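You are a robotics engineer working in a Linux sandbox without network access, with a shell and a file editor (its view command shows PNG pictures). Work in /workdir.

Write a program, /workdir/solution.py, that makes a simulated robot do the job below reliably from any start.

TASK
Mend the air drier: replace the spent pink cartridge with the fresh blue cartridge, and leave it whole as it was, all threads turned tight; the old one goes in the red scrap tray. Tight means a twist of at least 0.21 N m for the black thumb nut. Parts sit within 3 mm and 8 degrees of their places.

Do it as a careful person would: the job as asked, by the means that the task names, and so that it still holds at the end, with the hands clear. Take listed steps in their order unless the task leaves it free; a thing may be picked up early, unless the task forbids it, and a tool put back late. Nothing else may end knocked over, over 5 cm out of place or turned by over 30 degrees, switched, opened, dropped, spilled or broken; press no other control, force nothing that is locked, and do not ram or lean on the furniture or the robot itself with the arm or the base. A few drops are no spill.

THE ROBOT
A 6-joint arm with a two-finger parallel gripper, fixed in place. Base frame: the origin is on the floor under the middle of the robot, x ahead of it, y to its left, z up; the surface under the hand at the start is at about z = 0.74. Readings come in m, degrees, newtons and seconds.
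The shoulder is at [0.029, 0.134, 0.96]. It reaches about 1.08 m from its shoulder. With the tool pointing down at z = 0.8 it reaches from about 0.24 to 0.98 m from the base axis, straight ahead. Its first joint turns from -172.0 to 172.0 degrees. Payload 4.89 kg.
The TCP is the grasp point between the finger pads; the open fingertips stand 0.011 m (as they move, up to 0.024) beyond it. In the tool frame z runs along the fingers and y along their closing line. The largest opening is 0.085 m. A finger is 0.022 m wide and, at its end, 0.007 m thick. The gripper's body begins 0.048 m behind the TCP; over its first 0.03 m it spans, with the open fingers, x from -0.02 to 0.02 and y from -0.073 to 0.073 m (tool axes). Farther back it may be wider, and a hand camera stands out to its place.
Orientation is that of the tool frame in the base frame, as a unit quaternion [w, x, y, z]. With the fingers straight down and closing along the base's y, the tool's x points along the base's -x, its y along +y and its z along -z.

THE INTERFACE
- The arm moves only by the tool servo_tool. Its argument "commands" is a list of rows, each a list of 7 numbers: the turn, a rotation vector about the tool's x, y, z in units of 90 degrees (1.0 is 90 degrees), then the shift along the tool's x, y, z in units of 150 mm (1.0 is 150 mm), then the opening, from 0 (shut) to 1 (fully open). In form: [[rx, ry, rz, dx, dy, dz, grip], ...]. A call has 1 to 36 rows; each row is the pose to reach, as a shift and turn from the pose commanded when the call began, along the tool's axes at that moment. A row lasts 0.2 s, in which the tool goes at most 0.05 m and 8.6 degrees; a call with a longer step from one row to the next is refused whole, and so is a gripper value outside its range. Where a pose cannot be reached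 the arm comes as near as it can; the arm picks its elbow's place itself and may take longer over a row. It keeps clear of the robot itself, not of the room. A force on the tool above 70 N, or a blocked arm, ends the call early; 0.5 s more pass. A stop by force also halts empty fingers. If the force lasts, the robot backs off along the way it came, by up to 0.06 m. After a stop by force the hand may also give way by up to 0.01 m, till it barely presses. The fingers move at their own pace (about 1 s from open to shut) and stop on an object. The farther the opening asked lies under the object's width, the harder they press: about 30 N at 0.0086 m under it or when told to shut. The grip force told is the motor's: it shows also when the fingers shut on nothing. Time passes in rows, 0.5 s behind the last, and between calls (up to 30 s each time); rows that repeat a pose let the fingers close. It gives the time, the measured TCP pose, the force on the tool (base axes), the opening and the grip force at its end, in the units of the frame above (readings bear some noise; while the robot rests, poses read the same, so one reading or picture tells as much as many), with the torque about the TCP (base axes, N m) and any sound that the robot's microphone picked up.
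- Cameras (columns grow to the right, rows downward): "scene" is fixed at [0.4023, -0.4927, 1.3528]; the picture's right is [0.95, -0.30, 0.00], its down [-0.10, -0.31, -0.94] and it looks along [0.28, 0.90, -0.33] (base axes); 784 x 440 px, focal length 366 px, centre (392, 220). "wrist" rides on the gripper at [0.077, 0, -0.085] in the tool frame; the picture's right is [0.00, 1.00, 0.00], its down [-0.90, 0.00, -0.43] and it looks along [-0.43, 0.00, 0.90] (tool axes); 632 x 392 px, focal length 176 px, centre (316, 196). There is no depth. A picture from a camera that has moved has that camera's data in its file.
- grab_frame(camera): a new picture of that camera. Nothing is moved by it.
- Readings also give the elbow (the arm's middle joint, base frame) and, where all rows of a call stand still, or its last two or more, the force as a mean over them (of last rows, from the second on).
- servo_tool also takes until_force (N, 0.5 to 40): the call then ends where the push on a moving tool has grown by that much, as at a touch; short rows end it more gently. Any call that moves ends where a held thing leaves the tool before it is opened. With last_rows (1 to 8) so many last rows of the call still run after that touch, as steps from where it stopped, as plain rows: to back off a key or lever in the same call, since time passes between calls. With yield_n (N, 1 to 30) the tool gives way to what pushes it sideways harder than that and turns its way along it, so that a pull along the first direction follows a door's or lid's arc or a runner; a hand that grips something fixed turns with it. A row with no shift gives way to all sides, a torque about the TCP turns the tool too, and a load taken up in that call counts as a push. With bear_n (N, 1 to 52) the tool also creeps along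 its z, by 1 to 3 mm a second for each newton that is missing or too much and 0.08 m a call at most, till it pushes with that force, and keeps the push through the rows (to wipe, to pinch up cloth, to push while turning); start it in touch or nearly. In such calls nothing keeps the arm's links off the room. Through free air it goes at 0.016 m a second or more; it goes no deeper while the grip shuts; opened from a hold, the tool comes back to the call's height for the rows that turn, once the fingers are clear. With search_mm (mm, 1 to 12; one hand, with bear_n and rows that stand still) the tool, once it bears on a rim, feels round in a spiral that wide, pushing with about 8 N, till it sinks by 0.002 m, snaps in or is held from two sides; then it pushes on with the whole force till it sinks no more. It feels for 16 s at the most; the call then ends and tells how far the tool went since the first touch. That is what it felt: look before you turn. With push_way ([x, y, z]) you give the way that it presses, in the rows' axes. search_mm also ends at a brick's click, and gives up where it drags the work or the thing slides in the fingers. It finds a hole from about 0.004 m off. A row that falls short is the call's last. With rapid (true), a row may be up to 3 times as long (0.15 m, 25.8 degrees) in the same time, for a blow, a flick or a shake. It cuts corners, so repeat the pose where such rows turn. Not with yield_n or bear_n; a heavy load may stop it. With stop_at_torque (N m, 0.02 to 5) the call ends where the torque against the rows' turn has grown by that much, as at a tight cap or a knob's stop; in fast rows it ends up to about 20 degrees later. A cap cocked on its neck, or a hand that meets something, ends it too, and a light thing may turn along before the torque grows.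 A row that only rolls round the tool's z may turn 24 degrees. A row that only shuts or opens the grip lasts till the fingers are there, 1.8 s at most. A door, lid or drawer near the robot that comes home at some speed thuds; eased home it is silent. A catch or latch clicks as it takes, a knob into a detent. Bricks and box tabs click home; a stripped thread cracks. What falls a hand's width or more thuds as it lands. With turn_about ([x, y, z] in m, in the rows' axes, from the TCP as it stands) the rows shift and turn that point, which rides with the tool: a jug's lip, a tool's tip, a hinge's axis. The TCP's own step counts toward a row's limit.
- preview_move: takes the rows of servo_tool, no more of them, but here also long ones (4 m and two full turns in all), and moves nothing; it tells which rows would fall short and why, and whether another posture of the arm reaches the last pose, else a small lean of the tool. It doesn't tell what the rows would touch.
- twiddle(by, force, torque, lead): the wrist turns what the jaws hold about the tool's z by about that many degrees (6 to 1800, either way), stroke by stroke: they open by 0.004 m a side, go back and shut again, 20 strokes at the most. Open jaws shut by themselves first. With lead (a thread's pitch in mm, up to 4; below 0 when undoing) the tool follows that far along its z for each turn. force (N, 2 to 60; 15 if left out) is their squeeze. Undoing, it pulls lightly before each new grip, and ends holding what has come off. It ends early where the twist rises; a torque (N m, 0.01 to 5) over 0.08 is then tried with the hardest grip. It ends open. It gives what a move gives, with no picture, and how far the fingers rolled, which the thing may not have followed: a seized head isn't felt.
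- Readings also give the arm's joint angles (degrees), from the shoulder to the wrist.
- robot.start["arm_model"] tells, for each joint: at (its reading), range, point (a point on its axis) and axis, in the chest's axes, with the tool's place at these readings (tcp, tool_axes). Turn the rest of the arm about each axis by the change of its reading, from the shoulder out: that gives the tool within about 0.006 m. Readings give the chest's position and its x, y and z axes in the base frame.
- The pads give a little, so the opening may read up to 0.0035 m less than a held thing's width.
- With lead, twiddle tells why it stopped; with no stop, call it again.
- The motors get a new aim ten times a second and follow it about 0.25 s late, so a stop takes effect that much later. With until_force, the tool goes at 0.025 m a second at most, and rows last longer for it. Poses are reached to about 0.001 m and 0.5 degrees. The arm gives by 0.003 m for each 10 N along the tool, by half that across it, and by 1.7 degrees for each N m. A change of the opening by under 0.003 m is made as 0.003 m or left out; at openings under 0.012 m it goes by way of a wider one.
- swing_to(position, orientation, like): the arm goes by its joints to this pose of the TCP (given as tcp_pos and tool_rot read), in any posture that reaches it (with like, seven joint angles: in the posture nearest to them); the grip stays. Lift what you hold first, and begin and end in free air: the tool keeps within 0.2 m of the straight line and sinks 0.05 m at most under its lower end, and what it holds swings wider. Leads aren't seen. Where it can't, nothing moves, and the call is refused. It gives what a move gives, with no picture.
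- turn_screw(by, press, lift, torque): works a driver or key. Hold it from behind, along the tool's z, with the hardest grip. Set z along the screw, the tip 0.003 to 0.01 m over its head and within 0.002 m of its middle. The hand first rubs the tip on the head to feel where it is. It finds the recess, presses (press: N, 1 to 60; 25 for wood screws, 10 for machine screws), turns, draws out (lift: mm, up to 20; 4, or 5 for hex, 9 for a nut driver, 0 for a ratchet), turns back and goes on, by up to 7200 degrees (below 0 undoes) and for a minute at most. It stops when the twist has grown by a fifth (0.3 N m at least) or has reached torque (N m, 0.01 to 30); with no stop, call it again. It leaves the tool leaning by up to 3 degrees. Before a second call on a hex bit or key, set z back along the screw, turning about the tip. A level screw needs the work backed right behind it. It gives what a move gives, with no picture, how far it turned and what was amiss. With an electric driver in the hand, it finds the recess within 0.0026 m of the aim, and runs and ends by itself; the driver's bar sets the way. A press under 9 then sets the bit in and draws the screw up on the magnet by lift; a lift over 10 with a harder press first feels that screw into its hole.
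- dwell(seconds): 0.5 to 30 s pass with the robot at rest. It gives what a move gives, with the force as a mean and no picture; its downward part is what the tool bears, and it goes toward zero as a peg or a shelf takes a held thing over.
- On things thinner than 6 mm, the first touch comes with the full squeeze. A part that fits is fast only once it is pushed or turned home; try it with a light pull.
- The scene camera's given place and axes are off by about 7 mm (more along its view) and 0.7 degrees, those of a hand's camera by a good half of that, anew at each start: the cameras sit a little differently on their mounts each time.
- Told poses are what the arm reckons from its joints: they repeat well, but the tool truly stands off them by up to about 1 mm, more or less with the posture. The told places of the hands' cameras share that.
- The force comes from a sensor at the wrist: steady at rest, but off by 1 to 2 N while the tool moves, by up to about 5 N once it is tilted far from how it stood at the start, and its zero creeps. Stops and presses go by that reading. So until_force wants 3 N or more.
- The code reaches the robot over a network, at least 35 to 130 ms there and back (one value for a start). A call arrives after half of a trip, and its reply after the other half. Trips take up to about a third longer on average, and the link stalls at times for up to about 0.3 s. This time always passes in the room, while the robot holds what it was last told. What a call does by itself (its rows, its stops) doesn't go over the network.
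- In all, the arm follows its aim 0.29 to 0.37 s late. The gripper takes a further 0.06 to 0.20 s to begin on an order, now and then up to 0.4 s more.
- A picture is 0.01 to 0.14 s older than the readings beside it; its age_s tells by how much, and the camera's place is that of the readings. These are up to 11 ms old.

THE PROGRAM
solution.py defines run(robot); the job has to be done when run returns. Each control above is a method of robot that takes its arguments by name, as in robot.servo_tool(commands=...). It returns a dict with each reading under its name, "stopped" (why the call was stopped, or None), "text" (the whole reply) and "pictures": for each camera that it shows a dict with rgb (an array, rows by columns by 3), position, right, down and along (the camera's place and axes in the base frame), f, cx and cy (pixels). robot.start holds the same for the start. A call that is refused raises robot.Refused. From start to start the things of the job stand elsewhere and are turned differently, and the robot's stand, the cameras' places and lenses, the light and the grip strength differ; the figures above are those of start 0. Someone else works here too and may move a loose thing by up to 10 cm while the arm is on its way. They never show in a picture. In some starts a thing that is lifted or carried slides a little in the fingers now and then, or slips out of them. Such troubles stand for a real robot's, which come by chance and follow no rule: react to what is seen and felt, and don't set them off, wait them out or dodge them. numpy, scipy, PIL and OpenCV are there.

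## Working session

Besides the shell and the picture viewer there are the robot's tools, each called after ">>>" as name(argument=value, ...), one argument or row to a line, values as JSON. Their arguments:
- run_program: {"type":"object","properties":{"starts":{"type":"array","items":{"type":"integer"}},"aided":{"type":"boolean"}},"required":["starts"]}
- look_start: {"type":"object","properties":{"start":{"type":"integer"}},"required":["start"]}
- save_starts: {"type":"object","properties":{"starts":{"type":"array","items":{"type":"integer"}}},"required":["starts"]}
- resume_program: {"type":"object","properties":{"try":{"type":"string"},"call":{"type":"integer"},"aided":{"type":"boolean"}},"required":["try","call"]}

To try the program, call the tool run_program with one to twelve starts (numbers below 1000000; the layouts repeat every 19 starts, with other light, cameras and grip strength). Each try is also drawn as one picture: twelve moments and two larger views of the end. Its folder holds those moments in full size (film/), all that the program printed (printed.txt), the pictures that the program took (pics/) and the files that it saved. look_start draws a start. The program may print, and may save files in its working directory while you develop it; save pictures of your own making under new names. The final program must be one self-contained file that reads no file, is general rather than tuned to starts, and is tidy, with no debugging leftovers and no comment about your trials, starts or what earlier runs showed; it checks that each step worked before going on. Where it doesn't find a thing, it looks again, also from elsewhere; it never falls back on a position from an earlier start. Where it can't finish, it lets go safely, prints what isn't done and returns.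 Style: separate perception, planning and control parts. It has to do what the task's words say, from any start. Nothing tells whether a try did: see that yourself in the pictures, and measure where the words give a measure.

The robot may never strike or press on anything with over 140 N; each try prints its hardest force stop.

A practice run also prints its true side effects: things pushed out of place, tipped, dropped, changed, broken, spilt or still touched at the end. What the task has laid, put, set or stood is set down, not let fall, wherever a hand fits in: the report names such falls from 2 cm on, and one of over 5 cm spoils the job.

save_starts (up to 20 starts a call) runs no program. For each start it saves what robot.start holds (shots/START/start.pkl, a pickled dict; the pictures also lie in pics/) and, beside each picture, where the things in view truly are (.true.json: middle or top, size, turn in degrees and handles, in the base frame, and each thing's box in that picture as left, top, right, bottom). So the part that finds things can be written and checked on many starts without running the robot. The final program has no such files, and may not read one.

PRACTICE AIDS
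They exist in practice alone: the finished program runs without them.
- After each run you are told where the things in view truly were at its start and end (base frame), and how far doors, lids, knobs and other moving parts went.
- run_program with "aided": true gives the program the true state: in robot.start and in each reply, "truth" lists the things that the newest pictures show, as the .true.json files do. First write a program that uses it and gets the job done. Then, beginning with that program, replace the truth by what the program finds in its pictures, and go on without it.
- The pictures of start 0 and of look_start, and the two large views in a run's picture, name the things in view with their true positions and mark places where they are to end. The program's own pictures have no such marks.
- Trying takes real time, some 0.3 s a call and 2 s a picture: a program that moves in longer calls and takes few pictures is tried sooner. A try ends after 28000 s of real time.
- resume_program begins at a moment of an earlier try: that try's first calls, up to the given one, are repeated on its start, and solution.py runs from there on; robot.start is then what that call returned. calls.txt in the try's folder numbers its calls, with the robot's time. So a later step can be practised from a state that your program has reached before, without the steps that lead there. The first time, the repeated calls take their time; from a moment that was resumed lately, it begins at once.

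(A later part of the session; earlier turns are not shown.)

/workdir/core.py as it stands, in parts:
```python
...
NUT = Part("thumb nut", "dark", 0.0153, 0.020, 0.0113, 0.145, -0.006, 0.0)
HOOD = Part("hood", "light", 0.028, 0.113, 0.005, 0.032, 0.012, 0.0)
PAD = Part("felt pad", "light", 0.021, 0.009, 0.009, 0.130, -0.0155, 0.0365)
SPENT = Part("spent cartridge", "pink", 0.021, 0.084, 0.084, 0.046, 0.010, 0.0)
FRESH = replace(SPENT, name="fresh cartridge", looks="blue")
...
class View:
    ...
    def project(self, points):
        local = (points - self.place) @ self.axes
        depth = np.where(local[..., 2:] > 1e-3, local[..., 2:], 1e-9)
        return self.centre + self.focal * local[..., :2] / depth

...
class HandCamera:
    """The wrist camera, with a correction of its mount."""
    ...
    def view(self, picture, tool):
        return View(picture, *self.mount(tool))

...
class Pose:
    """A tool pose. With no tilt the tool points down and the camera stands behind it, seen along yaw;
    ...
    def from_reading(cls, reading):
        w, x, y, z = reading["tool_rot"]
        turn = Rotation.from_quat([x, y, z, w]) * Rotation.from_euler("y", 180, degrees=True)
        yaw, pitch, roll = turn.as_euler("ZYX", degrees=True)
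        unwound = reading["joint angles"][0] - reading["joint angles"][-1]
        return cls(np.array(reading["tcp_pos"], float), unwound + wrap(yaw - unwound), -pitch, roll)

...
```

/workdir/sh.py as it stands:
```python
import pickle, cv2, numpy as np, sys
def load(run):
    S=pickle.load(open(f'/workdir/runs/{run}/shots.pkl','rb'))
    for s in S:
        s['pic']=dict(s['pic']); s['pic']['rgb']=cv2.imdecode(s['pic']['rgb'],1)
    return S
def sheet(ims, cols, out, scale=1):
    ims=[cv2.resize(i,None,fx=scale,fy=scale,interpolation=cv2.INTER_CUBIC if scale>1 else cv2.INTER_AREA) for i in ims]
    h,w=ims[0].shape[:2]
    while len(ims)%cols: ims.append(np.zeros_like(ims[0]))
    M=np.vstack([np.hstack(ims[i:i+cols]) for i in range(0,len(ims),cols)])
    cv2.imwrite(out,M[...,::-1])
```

>>> run_program(
  starts=[13,14,15,16,17,18,19,24,26,31],
  aided=true,
)

```text
start 13: the program ran to its end; ended at 487 s after 126 calls; force stops 0; side effects: none; picture: runs/012_start13/film.png
truly, at the start (base frame, m): red bowl seal middle [0.762, -0.182, 0.77], turned -135.0 degrees; fresh blue cartridge middle [0.949, 0.05, 0.782], turned 134.0 degrees; clear drier hood middle [0.762, -0.182, 0.828], turned -135.0 degrees; black thumb nut middle [0.762, -0.182, 0.895], turned -135.0 degrees; spent pink cartridge middle [0.762, -0.182, 0.828], turned -135.0 degrees; drier scrap top [0.571, -0.402, 0.744], turned -132.0 degrees; red scrap tray middle [0.571, -0.402, 0.755], turned -132.0 degrees
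truly, at the end (base frame, m): red bowl seal middle [0.762, -0.182, 0.77], turned -135.0 degrees; felt pad middle [0.762, -0.182, 0.781], turned -135.0 degrees; fresh blue cartridge middle [0.842, -0.227, 0.761], turned 28.0 degrees; felt pad middle [0.584, -0.203, 0.744], turned -93.0 degrees; clear drier hood middle [0.782, -0.001, 0.797], turned -144.0 degrees; black thumb nut middle [0.656, -0.069, 0.75], turned 173.0 degrees; spent pink cartridge middle [0.75, -0.406, 0.761], turned -174.0 degrees; drier scrap top [0.571, -0.402, 0.744], turned -132.0 degrees; leaflet middle [1.002, -0.326, 0.873], turned -131.0 degrees; red scrap tray middle [0.571, -0.402, 0.755], turned -132.0 degrees

start 14: the program ran to its end; ended at 472 s after 125 calls; force stops 0; side effects: none; picture: runs/012_start14/film.png
truly, at the start (base frame, m): red bowl seal middle [0.798, -0.218, 0.77], turned -135.0 degrees; fresh blue cartridge middle [0.925, -0.216, 0.782], turned 43.0 degrees; clear drier hood middle [0.798, -0.218, 0.828], turned -135.0 degrees; black thumb nut middle [0.798, -0.218, 0.895], turned -135.0 degrees; spent pink cartridge middle [0.798, -0.218, 0.828], turned -135.0 degrees; drier scrap top [0.607, -0.437, 0.744], turned -132.0 degrees
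truly, at the end (base frame, m): red bowl seal middle [0.798, -0.218, 0.77], turned -135.0 degrees; felt pad middle [0.797, -0.218, 0.781], turned -135.0 degrees; fresh blue cartridge middle [0.844, -0.294, 0.761], turned -40.0 degrees; felt pad middle [0.854, -0.048, 0.744], turned -89.0 degrees; clear drier hood middle [0.732, 0.042, 0.768], turned -166.0 degrees; black thumb nut middle [0.725, -0.209, 0.756], turned 136.0 degrees; spent pink cartridge middle [0.522, -0.184, 0.761], turned -135.0 degrees; drier scrap top [0.607, -0.437, 0.744], turned -132.0 degrees; leaflet middle [0.953, -0.448, 0.873], turned -125.0 degrees; red scrap tray middle [0.607, -0.437, 0.755], turned -132.0 degrees

start 15: the program ran to its end; ended at 494 s after 133 calls; force stops 3, the hardest at 70 N; side effects: none; picture: runs/012_start15/film.png
truly, at the start (base frame, m): red bowl seal middle [0.727, -0.218, 0.77], turned -135.0 degrees; felt pad middle [0.727, -0.218, 0.781], turned -135.0 degrees; fresh blue cartridge middle [0.833, -0.084, 0.782], turned -91.0 degrees; felt pad middle [0.727, -0.218, 0.874], turned -135.0 degrees; clear drier hood middle [0.727, -0.218, 0.828], turned -135.0 degrees; black thumb nut middle [0.727, -0.218, 0.895], turned -135.0 degrees; spent pink cartridge middle [0.727, -0.218, 0.828], turned -135.0 degrees; drier scrap top [0.536, -0.437, 0.744], turned -132.0 degrees
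truly, at the end (base frame, m): red bowl seal middle [0.727, -0.218, 0.77], turned -135.0 degrees; felt pad middle [0.727, -0.218, 0.781], turned -135.0 degrees; fresh blue cartridge middle [0.827, -0.02, 0.782], turned -73.0 degrees; felt pad middle [0.502, -0.25, 0.744], turned -175.0 degrees; clear drier hood middle [0.68, -0.024, 0.797], turned -87.0 degrees; black thumb nut middle [0.613, -0.148, 0.756], turned 125.0 degrees; spent pink cartridge middle [0.683, -0.325, 0.761], turned -157.0 degrees; leaflet middle [0.963, -0.267, 0.873], turned -125.0 degrees

start 16: the program ran to its end; ended at 493 s after 132 calls; force stops 0; side effects: none; picture: runs/012_start16/film.png
truly, at the start (base frame, m): red bowl seal middle [0.833, -0.253, 0.77], turned -135.0 degrees; fresh blue cartridge middle [0.956, -0.247, 0.782], turned 86.0 degrees; clear drier hood middle [0.833, -0.253, 0.828], turned -135.0 degrees; black thumb nut middle [0.833, -0.253, 0.895], turned -135.0 degrees; spent pink cartridge middle [0.833, -0.253, 0.828], turned -135.0 degrees; drier scrap top [0.642, -0.472, 0.744], turned -132.0 degrees
truly, at the end (base frame, m): red bowl seal middle [0.833, -0.253, 0.77], turned -135.0 degrees; felt pad middle [0.833, -0.253, 0.781], turned -135.0 degrees; fresh blue cartridge middle [0.64, -0.129, 0.761], turned 51.0 degrees; felt pad middle [0.896, -0.077, 0.744], turned -176.0 degrees; clear drier hood middle [0.673, -0.254, 0.797], turned -171.0 degrees; black thumb nut middle [0.812, -0.185, 0.75], turned -88.0 degrees; spent pink cartridge middle [0.698, -0.385, 0.761], turned -137.0 degrees; drier scrap top [0.641, -0.474, 0.744], turned -133.0 degrees; red scrap tray middle [0.641, -0.474, 0.755], turned -133.0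 degrees

start 17: the program ran to its end; ended at 493 s after 125 calls; force stops 0; side effects: drier nut on the floor; picture: runs/012_start17/film.png
truly, at the start (base frame, m): red bowl seal middle [0.768, 0.41, 0.77], turned -90.0 degrees; felt pad middle [0.768, 0.41, 0.781], turned -90.0 degrees; fresh blue cartridge middle [0.8, 0.256, 0.782], turned 73.0 degrees; clear drier hood middle [0.768, 0.41, 0.828], turned -90.0 degrees; black thumb nut middle [0.768, 0.41, 0.895], turned -90.0 degrees; spent pink cartridge middle [0.768, 0.41, 0.828], turned -90.0 degrees; drier scrap top [0.788, 0.12, 0.744], turned -87.0 degrees; red scrap tray middle [0.788, 0.12, 0.755], turned -87.0 degrees
truly, at the end (base frame, m): red bowl seal middle [0.768, 0.41, 0.77], turned -90.0 degrees; felt pad middle [0.768, 0.41, 0.781], turned -90.0 degrees; fresh blue cartridge middle [0.704, 0.352, 0.761], turned 178.0 degrees; felt pad middle [0.678, 0.551, 0.744], turned -80.0 degrees; clear drier hood middle [0.601, 0.408, 0.797], turned -91.0 degrees; spent pink cartridge middle [0.623, 0.192, 0.761], turned -19.0 degrees; drier scrap top [0.788, 0.12, 0.744], turned -87.0 degrees; red scrap tray middle [0.788, 0.12, 0.755], turned -87.0 degrees; leaflet middle [1.062, 0.326, 0.873], turned -84.0 degrees

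start 18: the program ran to its end; ended at 489 s after 125 calls; force stops 0; side effects: none; picture: runs/012_start18/film.png
truly, at the start (base frame, m): red bowl seal middle [0.762, -0.183, 0.77], turned -135.0 degrees; fresh blue cartridge middle [0.713, 0.006, 0.782], turned -178.0 degrees; clear drier hood middle [0.762, -0.183, 0.828], turned -135.0 degrees; black thumb nut middle [0.762, -0.183, 0.895], turned -135.0 degrees; spent pink cartridge middle [0.762, -0.183, 0.828], turned -135.0 degrees; drier scrap top [0.571, -0.402, 0.744], turned -132.0 degrees; red scrap tray middle [0.571, -0.402, 0.755], turned -132.0 degrees
truly, at the end (base frame, m): red bowl seal middle [0.762, -0.183, 0.77], turned -135.0 degrees; felt pad middle [0.762, -0.182, 0.781], turned -135.0 degrees; fresh blue cartridge middle [0.657, -0.243, 0.761], turned -104.0 degrees; felt pad middle [0.497, -0.227, 0.744], turned 163.0 degrees; clear drier hood middle [0.794, 0.017, 0.768], turned -123.0 degrees; black thumb nut middle [0.616, -0.136, 0.753], turned -117.0 degrees; spent pink cartridge middle [0.892, -0.097, 0.782], turned -120.0 degrees; drier scrap top [0.569, -0.404, 0.744], turned -131.0 degrees; red scrap tray middle [0.569, -0.404, 0.755], turned -131.0 degrees; leaflet middle [0.892, -0.384, 0.873], turned -138.0 degrees

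start 19: the program ran to its end; ended at 492 s after 125 calls; force stops 0; side effects: none; picture: runs/012_start19/film.png
truly, at the start (base frame, m): red bowl seal middle [0.668, 0.41, 0.77], turned -90.0 degrees; felt pad middle [0.668, 0.41, 0.781], turned -90.0 degrees; fresh blue cartridge middle [0.561, 0.534, 0.782], turned 79.0 degrees; clear drier hood middle [0.668, 0.41, 0.828], turned -90.0 degrees; black thumb nut middle [0.668, 0.41, 0.895], turned -90.0 degrees; spent pink cartridge middle [0.668, 0.41, 0.828], turned -90.0 degrees; drier scrap top [0.688, 0.12, 0.744], turned -87.0 degrees; red scrap tray middle [0.688, 0.12, 0.755], turned -87.0 degrees
truly, at the end (base frame, m): red bowl seal middle [0.668, 0.41, 0.77], turned -90.0 degrees; felt pad middle [0.668, 0.41, 0.781], turned -90.0 degrees; fresh blue cartridge middle [0.487, 0.514, 0.782], turned 87.0 degrees; felt pad middle [0.724, 0.285, 0.744], turned -125.0 degrees; clear drier hood middle [0.486, 0.164, 0.768], turned -31.0 degrees; black thumb nut middle [0.562, 0.371, 0.75], turned 174.0 degrees; spent pink cartridge middle [0.605, 0.691, 0.761], turned -83.0 degrees; drier scrap top [0.688, 0.12, 0.744], turned -87.0 degrees; leaflet middle [0.87, 0.489, 0.873], turned -85.0 degrees; red scrap tray middle [0.688, 0.12, 0.755], turned -87.0 degrees

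start 24: the program ran to its end; ended at 487 s after 126 calls; force stops 0; side effects: none; picture: runs/012_start24/film.png
truly, at the start (base frame, m): red bowl seal middle [0.324, 0.762, 0.77], turned -45.0 degrees; fresh blue cartridge middle [0.109, 0.945, 0.782], turned 123.0 degrees; clear drier hood middle [0.324, 0.762, 0.828], turned -45.0 degrees; black thumb nut middle [0.324, 0.762, 0.895], turned -45.0 degrees; spent pink cartridge middle [0.324, 0.762, 0.828], turned -45.0 degrees; drier scrap top [0.543, 0.571, 0.744], turned -42.0 degrees; red scrap tray middle [0.543, 0.571, 0.755], turned -42.0 degrees
truly, at the end (base frame, m): red bowl seal middle [0.324, 0.762, 0.77], turned -45.0 degrees; felt pad middle [0.324, 0.762, 0.781], turned -45.0 degrees; fresh blue cartridge middle [0.315, 0.584, 0.761], turned -174.0 degrees; felt pad middle [0.374, 0.53, 0.744], turned -8.0 degrees; clear drier hood middle [0.263, 0.628, 0.797], turned 0.0 degrees; black thumb nut middle [0.184, 0.75, 0.75], turned 90.0 degrees; spent pink cartridge middle [0.092, 0.86, 0.761], turned -46.0 degrees; drier scrap top [0.548, 0.566, 0.744], turned -40.0 degrees; red scrap tray middle [0.548, 0.566, 0.755], turned -40.0 degrees; leaflet middle [0.436, 0.931, 0.873], turned -57.0 degrees

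start 26: the program ran to its end; ended at 482 s after 126 calls; force stops 0; side effects: none; picture: runs/012_start26/film.png
truly, at the start (base frame, m): red bowl seal middle [0.833, -0.324, 0.77], turned -135.0 degrees; felt pad middle [0.833, -0.324, 0.781], turned -135.0 degrees; fresh blue cartridge middle [0.942, -0.204, 0.782], turned -76.0 degrees; clear drier hood middle [0.833, -0.324, 0.828], turned -135.0 degrees; black thumb nut middle [0.833, -0.324, 0.895], turned -135.0 degrees; spent pink cartridge middle [0.833, -0.324, 0.828], turned -135.0 degrees; drier scrap top [0.642, -0.543, 0.744], turned -132.0 degrees
truly, at the end (base frame, m): red bowl seal middle [0.833, -0.324, 0.77], turned -135.0 degrees; felt pad middle [0.833, -0.324, 0.781], turned -135.0 degrees; fresh blue cartridge middle [0.499, -0.408, 0.782], turned -130.0 degrees; felt pad middle [0.824, -0.109, 0.744], turned -64.0 degrees; clear drier hood middle [0.642, -0.357, 0.797], turned -173.0 degrees; black thumb nut middle [0.745, -0.24, 0.75], turned 172.0 degrees; spent pink cartridge middle [0.771, -0.445, 0.782], turned -132.0 degrees; drier scrap top [0.642, -0.543, 0.744], turned -132.0 degrees; red scrap tray middle [0.642, -0.543, 0.755], turned -132.0 degrees

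start 31: the program ran to its end; ended at 492 s after 125 calls; force stops 0; side effects: drier bowl on the floor; drier nut on the floor; drier spent was dropped, not set down; picture: runs/012_start31/film.png
truly, at the start (base frame, m): red bowl seal middle [0.833, -0.253, 0.77], turned -135.0 degrees; felt pad middle [0.833, -0.253, 0.781], turned -135.0 degrees; fresh blue cartridge middle [0.967, -0.247, 0.782], turned 142.0 degrees; clear drier hood middle [0.833, -0.253, 0.828], turned -135.0 degrees; black thumb nut middle [0.833, -0.253, 0.895], turned -135.0 degrees; spent pink cartridge middle [0.833, -0.253, 0.828], turned -135.0 degrees; drier scrap top [0.642, -0.472, 0.744], turned -132.0 degrees
truly, at the end (base frame, m): red bowl seal middle [0.833, -0.253, 0.77], turned -135.0 degrees; felt pad middle [0.833, -0.253, 0.781], turned -135.0 degrees; fresh blue cartridge middle [0.946, -0.132, 0.761], turned 180.0 degrees; felt pad middle [0.708, -0.174, 0.744], turned -174.0 degrees; spent pink cartridge middle [0.822, -0.028, 0.761], turned 9.0 degrees; drier scrap top [0.642, -0.472, 0.744], turned -132.0 degrees; leaflet middle [1.022, -0.447, 0.873], turned -146.0 degrees
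```

```bash
cd /workdir; for d in runs/012_*; do echo == $d; grep -E "DROP|LANDED|SETBACK|Error|left the tool" $d/dev.txt | sed -E "s/'size'.*'yaw'/yaw/; s/'name': '[a-z ]*', //; s/, 'foot_top.*//; s/; the commanded.*//" | cut -c1-170; done
```

```text
== runs/012_start13
DROP thumb nut [ 0.65738131 -0.0774911   0.7398    ] 30 0.0402664211055406
LANDED thumb nut [{'centre': [0.656, -0.069, 0.75], yaw: 173.0, 'tilt': 0
DROP hood [ 0.79738131 -0.0124911   0.7398    ] 30 0.0617609705343699
LANDED hood [{'centre': [0.782, -0.001, 0.797], yaw: -144.0, 'tilt': 0
DROP felt pad [ 0.58738131 -0.2024911   0.7398    ] 30 0.04522046973865591
LANDED felt pad [{'centre': [0.584, -0.203, 0.744], yaw: -93.0, 'tilt': 0
DROP spent cartridge [ 0.74238131 -0.3274911   0.7398    ] -20 0.05038704220754098
LANDED spent cartridge [{'centre': [0.75, -0.406, 0.761], yaw: -174.0, 'tilt': 90
DROP fresh cartridge [ 0.89238131 -0.1024911   0.7398    ] -20 0.09191467347636093
LANDED fresh cartridge [{'centre': [0.842, -0.227, 0.761], yaw: 28.0, 'tilt': 90
== runs/012_start14
DROP thumb nut [ 0.68733562 -0.11781333  0.7395    ] 30 0.09221040033689767
LANDED thumb nut [{'centre': [0.725, -0.209, 0.756], yaw: 136.0, 'tilt': 90
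DROP hood [ 0.75733562 -0.06281333  0.7395    ] 30 0.0903602516039197
LANDED hood [{'centre': [0.732, 0.042, 0.768], yaw: -166.0, 'tilt': 90
DROP felt pad [ 0.85233562 -0.04781333  0.7395    ] 0 0.07982690996724555
LANDED felt pad [{'centre': [0.854, -0.048, 0.744], yaw: -89.0, 'tilt': 0
DROP spent cartridge [ 0.57733562 -0.23781333  0.7395    ] 8 0.04862902949509833
LANDED spent cartridge [{'centre': [0.522, -0.184, 0.761], yaw: -135.0, 'tilt': 90
SETBACK there is no clear way for the hand
DROP fresh cartridge [ 0.78233562 -0.36781333  0.7395    ] 30 0.08701133725728935
LANDED fresh cartridge [{'centre': [0.844, -0.294, 0.761], yaw: -40.0, 'tilt': 90
== runs/012_start15
DROP thumb nut [ 0.62215726 -0.11748996  0.7405    ] -45 0.05298645257363755
LANDED thumb nut [{'centre': [0.613, -0.148, 0.756], yaw: 125.0, 'tilt': 90
DROP hood [ 0.69715726 -0.02248996  0.7405    ] 30 0.10652342243662874
LANDED hood [{'centre': [0.68, -0.024, 0.797], yaw: -87.0, 'tilt': 0
64 t=337.0 _mend>take_off>take>grip>follow [0.7272, -0.2175, 0.8953] [-29.   0.   0.] F [-0.66, -0.01, 0.81] w 0.0376 2.7 stopped in row 2: the held thing left the tool
DROP felt pad [ 0.50215726 -0.24748996  0.7405    ] -20 0.059554999437132355
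LANDED felt pad [{'centre': [0.502, -0.25, 0.744], yaw: -175.0, 'tilt': 0
86 t=389.3 _mend>take_off>lift>move>follow [0.7274, -0.2174, 0.9129] [-29.1   0.3  -0.1] F [-0.3, 0.3, -0.4] w 0.0168 1.0 stopped in row 6: the held thing left the tool
SETBACK the spent cartridge has left the fingers
SETBACK the arm was stopped on its way
DROP spent cartridge [ 0.69715726 -0.35748996  0.7405    ] -45 0.03615010364817912
LANDED spent cartridge [{'centre': [0.683, -0.325, 0.761], yaw: -157.0, 'tilt': 90
119 t=462.1 _mend>travel>follow [0.8233, 0.0174, 0.9036] [15.6 -0.  -0.3] F [-0.5, 0.1, 0.4] w 0.0241 0.9 stops so far: 3, the hardest at 70 N | stopped in row 9: the hel
SETBACK the fresh cartridge has left the fingers
DROP fresh cartridge [0.82215726 0.03751004 0.7405    ] 0 0.10179186672413057
LANDED fresh cartridge [{'centre': [0.827, -0.02, 0.782], yaw: -73.0, 'tilt': 0
== runs/012_start16
25 t=240.4 _mend>travel>follow [0.7585, -0.1826, 0.9127] [10.7 13.8 -0.1] F [1.5, -1.2, 0.0] w 0.0 31.7 heard: thud | stopped in row 17: the held thing left the tool
SETBACK the thumb nut has left the fingers
DROP thumb nut [ 0.72838672 -0.15330737  0.7398    ] -20 0.0655510904015441
LANDED thumb nut [{'centre': [0.812, -0.185, 0.75], yaw: -88.0, 'tilt': 180
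44 t=286.4 _mend>take_off>lift>move>follow [0.8336, -0.2533, 0.9377] [-27.3   0.4   0.1] F [1.0, 0.2, -0.4] w 0.0452 0.0 stopped in row 7: the held thing left the tool
SETBACK the hood has left the fingers
DROP hood [ 0.67338672 -0.25330737  0.7398    ] 0 0.046104207927986154
LANDED hood [{'centre': [0.673, -0.254, 0.797], yaw: -171.0, 'tilt': 0
DROP felt pad [ 0.89338672 -0.05830737  0.7398    ] -45 0.08344736386324125
LANDED felt pad [{'centre': [0.896, -0.077, 0.744], yaw: -176.0, 'tilt': 0
DROP spent cartridge [ 0.79338672 -0.38330737  0.7398    ] -45 0.04023209313769603
LANDED spent cartridge [{'centre': [0.698, -0.385, 0.761], yaw: -137.0, 'tilt': 90
DROP fresh cartridge [ 0.69838672 -0.14330737  0.7398    ] -45 0.1164444678485895
LANDED fresh cartridge [{'centre': [0.64, -0.129, 0.761], yaw: 51.0, 'tilt': 90
== runs/012_start17
DROP thumb nut [0.61783555 0.41011985 0.7399    ] 0 0.11649888601834789
LANDED thumb nut [{'centre': [0.838, 0.683, 0.016], yaw: 40.0, 'tilt': 90
DROP hood [0.61783555 0.41011985 0.7399    ] 30 0.05263645865600775
LANDED hood [{'centre': [0.601, 0.407, 0.797], yaw: -91.0, 'tilt': 0
DROP felt pad [0.66283555 0.54511985 0.7399    ] -45 0.09908608913627522
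LANDED felt pad [{'centre': [0.678, 0.551, 0.744], yaw: -80.0, 'tilt': 0
DROP spent cartridge [0.64783555 0.26511985 0.7399    ] 30 0.03466348044175063
LANDED spent cartridge [{'centre': [0.623, 0.192, 0.761], yaw: -19.0, 'tilt': 90
DROP fresh cartridge [0.64283555 0.30511985 0.7399    ] 30 0.0805242257470116
LANDED fresh cartridge [{'centre': [0.704, 0.352, 0.761], yaw: 178.0, 'tilt': 90
== runs/012_start18
DROP thumb nut [ 0.61690725 -0.11262409  0.7397    ] 0 0.09516459566125642
LANDED thumb nut [{'centre': [0.616, -0.136, 0.753], yaw: -117.0, 'tilt': 46
DROP hood [ 0.86190725 -0.02762409  0.7397    ] 8 0.039004161641795404
LANDED hood [{'centre': [0.794, 0.017, 0.768], yaw: -123.0, 'tilt': 90
DROP felt pad [ 0.49690725 -0.22762409  0.7397    ] 8 0.05615289437541718
LANDED felt pad [{'centre': [0.497, -0.227, 0.744], yaw: 163.0, 'tilt': 0
DROP spent cartridge [ 0.89190725 -0.09762409  0.7397    ] 0 0.042753388946106516
LANDED spent cartridge [{'centre': [0.892, -0.097, 0.782], yaw: -120.0, 'tilt': 0
DROP fresh cartridge [ 0.71690725 -0.31262409  0.7397    ] 30 0.07031362209996575
LANDED fresh cartridge [{'centre': [0.657, -0.243, 0.761], yaw: -104.0, 'tilt': 90
== runs/012_start19
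DROP thumb nut [0.52284164 0.38534016 0.74      ] 0 0.033859927783394424
LANDED thumb nut [{'centre': [0.562, 0.371, 0.75], yaw: 174.0, 'tilt': 180
DROP hood [0.52284164 0.22534016 0.74      ] -45 0.10743549961277785
LANDED hood [{'centre': [0.486, 0.164, 0.768], yaw: -31.0, 'tilt': 90
DROP felt pad [0.72284164 0.28534016 0.74      ] 0 0.03962744757753484
LANDED felt pad [{'centre': [0.724, 0.285, 0.744], yaw: -125.0, 'tilt': 0
DROP spent cartridge [0.53284164 0.68534016 0.74      ] -20 0.0389414868921962
LANDED spent cartridge [{'centre': [0.605, 0.691, 0.761], yaw: -83.0, 'tilt': 90
DROP fresh cartridge [0.47784164 0.50034016 0.74      ] -45 0.09068418484767371
LANDED fresh cartridge [{'centre': [0.487, 0.514, 0.782], yaw: 87.0, 'tilt': 0
== runs/012_start24
DROP thumb nut [0.20395599 0.67228026 0.7397    ] 0 0.0681097177443105
LANDED thumb nut [{'centre': [0.184, 0.75, 0.75], yaw: 90.0, 'tilt': 180
DROP hood [0.26395599 0.61728026 0.7397    ] -20 0.08857766107269535
LANDED hood [{'centre': [0.264, 0.627, 0.797], yaw: 0.0, 'tilt': 0
DROP felt pad [0.36395599 0.51228026 0.7397    ] -45 0.10896171663134908
LANDED felt pad [{'centre': [0.374, 0.53, 0.744], yaw: -8.0, 'tilt': 0
DROP spent cartridge [0.04395599 0.80728026 0.7397    ] -20 0.04801551204600447
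LANDED spent cartridge [{'centre': [0.092, 0.86, 0.761], yaw: -46.0, 'tilt': 90
DROP fresh cartridge [0.41395599 0.66728026 0.7397    ] 8 0.05232648316145489
LANDED fresh cartridge [{'centre': [0.315, 0.584, 0.761], yaw: -174.0, 'tilt': 90
== runs/012_start26
DROP thumb nut [ 0.74307392 -0.20362328  0.7407    ] 30 0.05835443153547126
LANDED thumb nut [{'centre': [0.745, -0.24, 0.75], yaw: 172.0, 'tilt': 180
DROP hood [ 0.63807392 -0.34362328  0.7407    ] -20 0.04370871477201879
LANDED hood [{'centre': [0.642, -0.357, 0.797], yaw: -173.0, 'tilt': 0
DROP felt pad [ 0.82307392 -0.10862328  0.7407    ] 8 0.05312091589312635
LANDED felt pad [{'centre': [0.824, -0.109, 0.744], yaw: -64.0, 'tilt': 0
DROP spent cartridge [ 0.77307392 -0.44362328  0.7407    ] 0 0.05137095615318427
LANDED spent cartridge [{'centre': [0.771, -0.445, 0.782], yaw: -132.0, 'tilt': 0
DROP fresh cartridge [ 0.50307392 -0.41362328  0.7407    ] 30 0.10184253683282621
LANDED fresh cartridge [{'centre': [0.499, -0.408, 0.782], yaw: -130.0, 'tilt': 0
== runs/012_start31
DROP thumb nut [ 0.70774049 -0.17305028  0.7395    ] 8 0.11520081692277133
LANDED thumb nut [{'centre': [0.406, -0.026, 0.013], yaw: -81.0, 'tilt': 46
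DROP hood [ 0.70774049 -0.17305028  0.7395    ] -20 0.11833354643175727
LANDED hood [{'centre': [0.657, 0.092, 0.028], yaw: 22.0, 'tilt': 90
DROP felt pad [ 0.70774049 -0.17305028  0.7395    ] 8 0.04330965080899036
LANDED felt pad [{'centre': [0.708, -0.174, 0.744], yaw: -174.0, 'tilt': 0
DROP spent cartridge [ 0.83274049 -0.08305028  0.7395    ] -45 0.12017457052991577
LANDED spent cartridge [{'centre': [0.822, -0.028, 0.761], yaw: 9.0, 'tilt': 90
111 t=459.4 _mend>travel>follow [0.9358, -0.2478, 0.999] [-25.4   7.9  -0.1] F [0.7, -0.5, -0.2] w 0.0 18.6 heard: thud | stopped in row 12: the held thing left the tool
SETBACK the fresh cartridge has left the fingers
DROP fresh cartridge [ 0.59774049 -0.27805028  0.7395    ] 30 0.038935056906097415
LANDED fresh cartridge [{'centre': [0.946, -0.132, 0.761], yaw: 180.0, 'tilt': 90
```

```bash
cd /workdir && sed -n '/^6[2-7] /,+1p' runs/012_start15/dev.txt | cut -c1-250; echo ...; awk '/^8[4-9] /,/^100 /' runs/012_start15/dev.txt | cut -c1-330; echo; awk '/^11[5-9] /,/^120 /' runs/012_start15/dev.txt | cut -c1-330; echo == 16; awk '/^22 /,/^27 /' runs/012_start16/dev.txt | cut -c1-250; awk '/^42 /,/^50 /' runs/012_start16/dev.txt | cut -c1-250; echo == 31;  awk '/^107 /,/^112 /' runs/012_start31/dev.txt | cut -c1-250
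```

```text
62 t=331.3 _mend>take_off>grip>follow [0.7274, -0.2179, 0.944] [-29.   -0.1   0.1] F [-0.33, 0.15, 0.05] w 0.064 0.2 
63 t=334.6 _mend>take_off>take>feel>follow [0.7273, -0.2174, 0.8949] [-29.   -0.1   0.1] F [-0.7, 0.3, 0.6] w 0.064 0.0 
64 t=337.0 _mend>take_off>take>grip>follow [0.7272, -0.2175, 0.8953] [-29.   0.   0.] F [-0.66, -0.01, 0.81] w 0.0376 2.7 stopped in row 2: the held thing left the tool; the commanded pose is now the measured one
65 t=338.8 _mend>take_off>lift>move>follow [0.7272, -0.2173, 0.9384] [-29.   -0.    0.1] F [-0.5, 0.0, 0.0] w 0.0376 2.0 
66 _mend>look PIC wrist
67 t=344.2 _mend>travel>follow [0.5004, -0.2415, 0.8302] [-72.7  20.1  -0.1] F [0.0, 0.2, 0.4] w 0.0376 2.8 
...
84 t=386.1 _mend>take_off>take>feel>follow [0.7276, -0.2174, 0.8609] [-29.   -0.3  -0.1] F [-0.5, 0.0, 0.4] w 0.0644 0.1 
85 t=387.8 _mend>take_off>take>grip>follow [0.7277, -0.2175, 0.8606] [-29.1   0.    0. ] F [-0.6, -0.05, 0.47] w 0.0416 33.3 
86 t=389.3 _mend>take_off>lift>move>follow [0.7274, -0.2174, 0.9129] [-29.1   0.3  -0.1] F [-0.3, 0.3, -0.4] w 0.0168 1.0 stopped in row 6: the held thing left the tool; the commanded pose is now the measured one
      T [('pink', (0.726, -0.218, 0.828), 0)]
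SETBACK the spent cartridge has left the fingers
87 t=390.9 _mend>take_off>travel>follow [0.7273, -0.2175, 0.914] [-29.1  -0.4   0. ] F [4.5, -1.7, 0.0] w 0.0073 34.2 stops so far: 1, the hardest at 70 N | stopped in row 4: the force on the tool passed its limit at 70 N (the readings are from after the stop); the commanded pose is now the measured one
88 t=392.5 _mend>take_off>travel>follow [0.7274, -0.2175, 0.9143] [-29.2  -0.7   0. ] F [10.79, -6.04, -56.11] w 0.0073 33.3 stops so far: 2, the hardest at 70 N | stopped in row 6: the force on the tool passed its limit at 70 N (the readings are from after the stop); the commanded pose is now the measured one
89 t=394.3 _mend>take_off>travel>follow [0.7269, -0.2169, 0.9162] [-29.2  -0.7  -0.6] F [14.7, -6.08, -56.06] w 0.0073 33.7 stops so far: 3, the hardest at 70 N | stopped in row 6: the force on the tool passed its limit at 70 N (the readings are from after the stop); the commanded pose is now the measured one
SETBACK the arm was stopped on its way
90 t=396.3 _mend>take_off>travel>follow [0.7266, -0.2168, 0.918] [-29.3  -0.9  -0.2] F [13.26, -4.95, -55.58] w 0.0073 34.1 stops so far: 3, the hardest at 70 N
91 t=399.0 _mend>take_off>grip>follow [0.7265, -0.2169, 0.9182] [-29.3  -0.6  -0.1] F [-0.34, 0.03, -0.24] w 0.0647 0.0 stops so far: 3, the hardest at 70 N
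92 t=403.9 _mend>take_off>take>feel>follow [0.7262, -0.2169, 0.8619] [-29.3  -0.2  -0.1] F [-0.1, -0.1, 0.4] w 0.0647 0.0 stops so far: 3, the hardest at 70 N
93 t=406.1 _mend>take_off>take>grip>follow [0.7262, -0.217, 0.862] [-29.3  -0.2  -0.1] F [-0.4, -0.32, 0.46] w 0.0413 33.4 stops so far: 3, the hardest at 70 N
      T [('pink', (0.727, -0.218, 0.828), 0)]
94 t=409.6 _mend>take_off>lift>move>follow [0.7254, -0.2166, 0.989] [-29.3  -0.2  -0.1] F [-0.2, 0.2, -1.3] w 0.0413 33.7 stops so far: 3, the hardest at 70 N
      T [('pink', (0.726, -0.218, 0.955), 0)]
95 _mend>look PIC wrist
      T [('pad', (0.727, -0.218, 0.781), 0)]
96 t=414.7 _mend>travel>follow [0.6877, -0.3353, 0.8447] [-67.5  45.    0.1] F [-0.3, -0.9, -0.2] w 0.0413 33.8 stops so far: 3, the hardest at 70 N
      T [('pink', (0.697, -0.358, 0.821), 45)]
DROP spent cartridge [ 0.69715726 -0.35748996  0.7405    ] -45 0.03615010364817912
97 _mend>look PIC wrist
98 t=416.5 _mend>grip>follow [0.6878, -0.3354, 0.8444] [-67.5  45.    0.1] F [-0.31, -0.87, 0.76] w 0.0851 0.0 stops so far: 3, the hardest at 70 N
      T [('pink', (0.683, -0.325, 0.761), 90)]
99 t=420.7 _mend>study>travel>follow [0.781, -0.2862, 1.0709] [-140.     0.1   -0. ] F [-0.23, 0.08, 0.26] w 0.0851 0.2 stops so far: 3, the hardest at 70 N
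100 _mend>study>look PIC wrist

115 t=456.6 _mend>fetch>take>feel>follow [0.8327, -0.083, 0.8147] [-15.7   0.1   0.1] F [-0.6, 0.1, 0.2] w 0.0703 0.1 stops so far: 3, the hardest at 70 N
116 t=458.2 _mend>fetch>take>grip>follow [0.8327, -0.0829, 0.8148] [-15.7   0.1   0.1] F [-0.46, 0.13, 0.25] w 0.0416 32.8 stops so far: 3, the hardest at 70 N
117 t=459.6 _mend>fetch>lift>move>follow [0.8328, -0.0829, 0.8396] [-15.7   0.1   0.1] F [-0.6, 0.0, -1.1] w 0.0416 33.1 stops so far: 3, the hardest at 70 N
      T [('blue', (0.833, -0.084, 0.807), 0)]
118 _mend>look PIC wrist
119 t=462.1 _mend>travel>follow [0.8233, 0.0174, 0.9036] [15.6 -0.  -0.3] F [-0.5, 0.1, 0.4] w 0.0241 0.9 stops so far: 3, the hardest at 70 N | stopped in row 9: the held thing left the tool; the commanded pose is now the measured one
      T [('blue', (0.827, -0.02, 0.782), 0)]
SETBACK the fresh cartridge has left the fingers
DROP fresh cartridge [0.82215726 0.03751004 0.7405    ] 0 0.10179186672413057
120 _mend>look PIC wrist
== 16
22 t=234.8 _mend>unscrew>twiddle [0.8328, -0.2535, 0.9263] [120.9  -0.1   0.1] F [0.5, 0.2, -0.3] w 0.0316 38.9 fingers rolled: -720.0 | strokes: 5 | stopped: it has come off its thread and is still held
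      T [('nut', (0.833, -0.253, 0.908), 1)]
23 t=236.3 _mend>unscrew>lift>move>follow [0.8326, -0.2533, 0.9512] [120.9  -0.1   0.1] F [1.3, 0.3, -1.2] w 0.0316 38.5 
      T [('nut', (0.833, -0.253, 0.932), 1)]
24 _mend>look PIC wrist
25 t=240.4 _mend>travel>follow [0.7585, -0.1826, 0.9127] [10.7 13.8 -0.1] F [1.5, -1.2, 0.0] w 0.0 31.7 heard: thud | stopped in row 17: the held thing left the tool; the commanded pose is now the measured one
      T [('nut', (0.812, -0.185, 0.75), 180)]
SETBACK the thumb nut has left the fingers
DROP thumb nut [ 0.72838672 -0.15330737  0.7398    ] -20 0.0655510904015441
26 _mend>look PIC wrist
      T [('pad', (0.833, -0.253, 0.781), 0), ('pad', (0.833, -0.253, 0.874), 0)]
27 t=242.9 _mend>grip>follow [0.7586, -0.1823, 0.9127] [10.6 13.8 -0.2] F [1.12, -1.1, 0.29] w 0.0852 0.0 
42 t=282.8 _mend>take_off>take>feel>follow [0.8336, -0.2532, 0.8723] [-27.3   0.2   0.1] F [0.5, 0.1, 0.7] w 0.078 0.1 
43 t=284.5 _mend>take_off>take>grip>follow [0.8335, -0.2532, 0.8726] [-27.3   0.2   0.2] F [0.21, 0.05, 0.86] w 0.0556 37.4 
      T [('hood', (0.833, -0.253, 0.829), 0)]
44 t=286.4 _mend>take_off>lift>move>follow [0.8336, -0.2533, 0.9377] [-27.3   0.4   0.1] F [1.0, 0.2, -0.4] w 0.0452 0.0 stopped in row 7: the held thing left the tool; the commanded pose is now the measured one
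      T [('hood', (0.833, -0.254, 0.829), 0)]
SETBACK the hood has left the fingers
45 t=288.4 _mend>take_off>travel>follow [0.834, -0.2534, 0.9431] [-27.8  -0.1  -0. ] F [0.99, -0.16, -0.14] w 0.0 31.1 
46 t=290.5 _mend>take_off>grip>follow [0.834, -0.2534, 0.9432] [-27.8  -0.1  -0. ] F [0.86, -0.28, -0.2] w 0.0784 0.1 
47 t=294.8 _mend>take_off>take>feel>follow [0.833, -0.2533, 0.8724] [-27.8  -0.1  -0. ] F [1.3, 0.0, 0.7] w 0.0784 0.0 
48 t=296.7 _mend>take_off>take>grip>follow [0.833, -0.2533, 0.8727] [-27.8  -0.1   0.1] F [1.33, 0.0, 0.6] w 0.0556 38.1 
49 t=300.7 _mend>take_off>lift>move>follow [0.833, -0.2533, 1.0137] [-27.8  -0.1   0.1] F [1.0, -0.7, -0.5] w 0.0556 38.2 
      T [('hood', (0.833, -0.254, 0.97), 0)]
50 _mend>look PIC wrist
== 31
107 t=452.5 _mend>fetch>take>feel>follow [0.9671, -0.2465, 0.8139] [-23.4  10.2   0.1] F [0.4, -0.7, 0.3] w 0.0704 0.0 
108 t=454.4 _mend>fetch>take>grip>follow [0.9671, -0.2467, 0.814] [-23.4  10.3   0.3] F [0.51, -0.53, 0.49] w 0.0415 35.4 
109 t=456.0 _mend>fetch>lift>move>follow [0.9673, -0.2466, 0.839] [-23.4  10.3   0.3] F [0.7, -0.9, -1.5] w 0.0415 35.7 
      T [('blue', (0.967, -0.247, 0.807), 0)]
110 _mend>look PIC wrist
111 t=459.4 _mend>travel>follow [0.9358, -0.2478, 0.999] [-25.4   7.9  -0.1] F [0.7, -0.5, -0.2] w 0.0 18.6 heard: thud | stopped in row 12: the held thing left the tool; the commanded pose is now the measured one
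      T [('blue', (0.946, -0.132, 0.761), 90)]
SETBACK the fresh cartridge has left the fingers
DROP fresh cartridge [ 0.59774049 -0.27805028  0.7395    ] 30 0.038935056906097415
112 _mend>look PIC wrist
```

```bash
cd /workdir && cat > falls.py <<'EOF'
from sh import *
import glob, re, ast
from core import *
NAMES={"thumb nut":NUT,"hood":HOOD,"felt pad":PAD,"spent cartridge":SPENT,"fresh cartridge":FRESH}
def view_of(s):
    cam=HandCamera(); cam.correction=s['corr']
    return cam.view(s['pic'],Pose.from_reading(s['reading']))
def cases(pattern='012_*'):
    for d in sorted(glob.glob('runs/'+pattern)):
        run=d.split('/')[1]; S={s['n']:s for s in load(run)}
        cur=None; out=[]
        for l in open(d+'/dev.txt'):
            if l.startswith('DROP'):
                m=re.match(r'DROP (.*?) \[(.*?)\]',l); cur=dict(run=run,part=NAMES[m[1]],drop=np.array(m[2].split(),float),wide=[],near=[],truth=None); out.append(cur)
            elif l.startswith('LANDED'):
                t=ast.literal_eval(l[l.index('['):]); cur['truth']=t[0] if t else {}
            elif 'study>look PIC' in l:
                cur['wide' if cur['truth'] is None else 'near'].append(S[int(l.split()[0])])
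        yield from out
EOF
python3 - <<'EOF'
from falls import *
for name,parts in (('a',[NUT,PAD]),('b',[HOOD])):
    ims=[]
    for c in cases():
        if c['part'] in parts and c['truth'] and c['truth']['centre'][2]>0.7 and (c['part'] is not PAD or c['run'][-2:] in ('13','17','19','24')):
            if c['part'] is HOOD and c['truth']['tilt']==0 and c['run'][-2:] not in ('13','17'): continue
            for s in c['near']:
                v=view_of(s); u,w=v.project(np.array(c['truth']['centre'])).astype(int); R=28 if name=='a' else 62
                im=cv2.copyMakeBorder(s['pic']['rgb'],R,R,R,R,0)[w:w+2*R,u:u+2*R]
                ims.append(im)
    sheet(ims,9 if name=='a' else 6,f'pics/{name}.png',2.8 if name=='a' else 1.9)
EOF
```

```text
(no output)
```

View /workdir/pics/a.png

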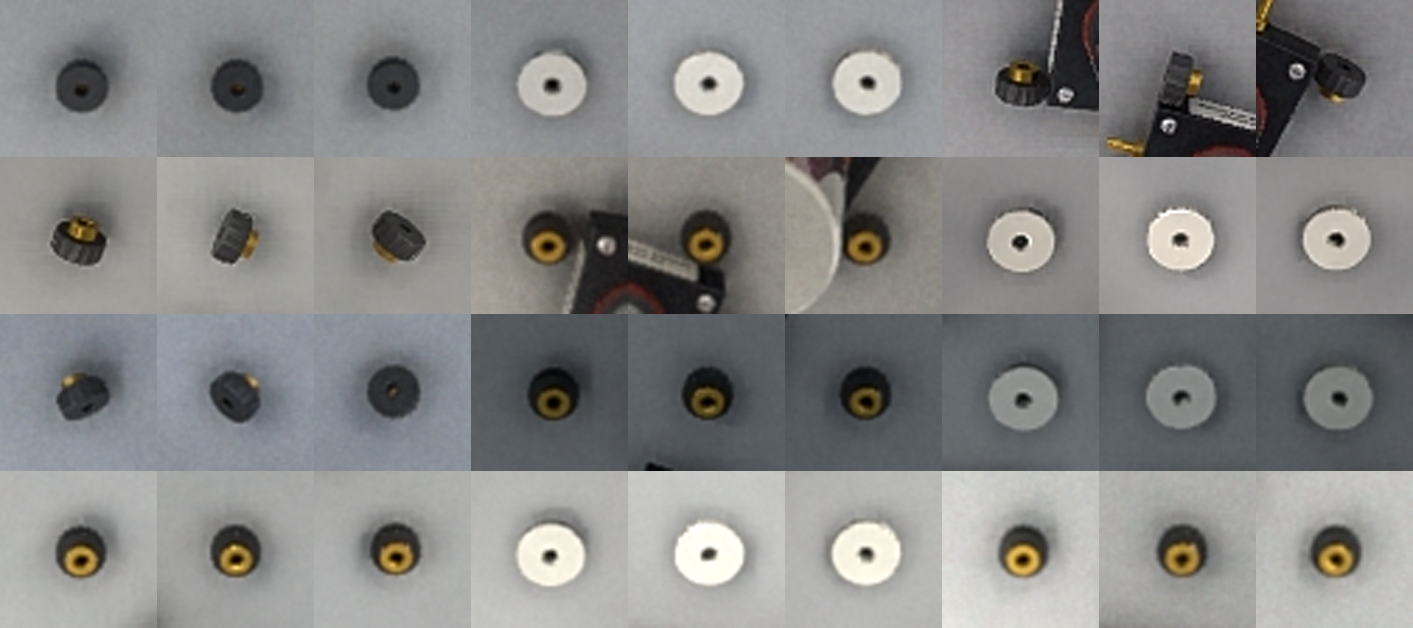

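View /workdir/pics/b.png

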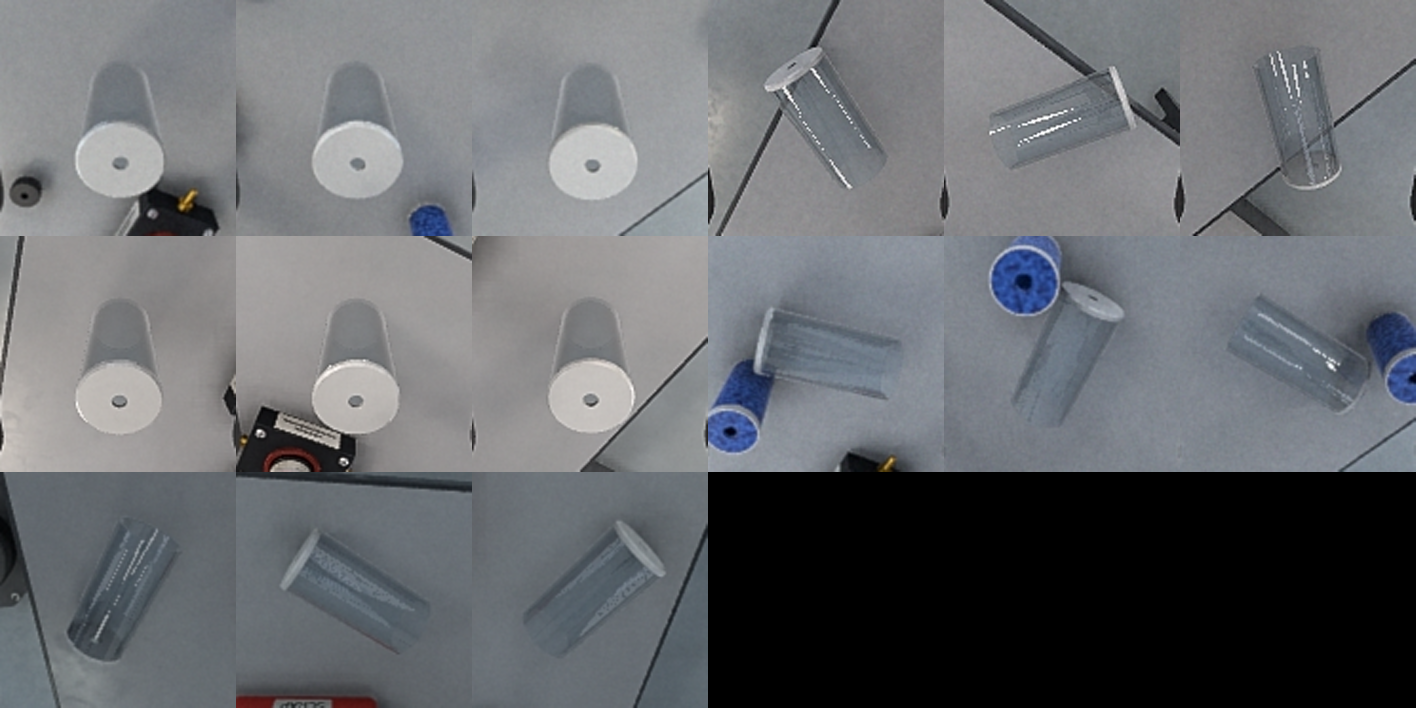

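```bash
cd /workdir && python3 - <<'EOF'
from falls import *
ims=[]
for c in cases():
    if c['part'] is HOOD and c['run'][-2:] in ('14','18','19','13'):
        s=c['wide'][1]; v=view_of(s)
        sm=cv2.GaussianBlur(v.rgb,(0,0),1.0)
        med=cv2.medianBlur(np.clip(sm*150,0,255).astype(np.uint8),61).astype(np.float32)/150+0.02
        med=cv2.GaussianBlur(med,(0,0),5)
        D=(sm+0.02)/med
        g=D.mean(2); t=(D[...,2]-D[...,0])/g
        col=lambda a:np.dstack([np.clip(a,0,1)*255,np.clip(a,0,1)*255,np.clip(-a,0,1)*255]).astype(np.uint8)
        cr=lambda a:a[20:260,116:516]
        ims+=[cr(s['pic']['rgb']),cr(col((g-1)/0.2)),cr(col(t/0.08))]
sheet(ims,3,'pics/a.png',1.15)
EOF
```

```text
(no output)
```

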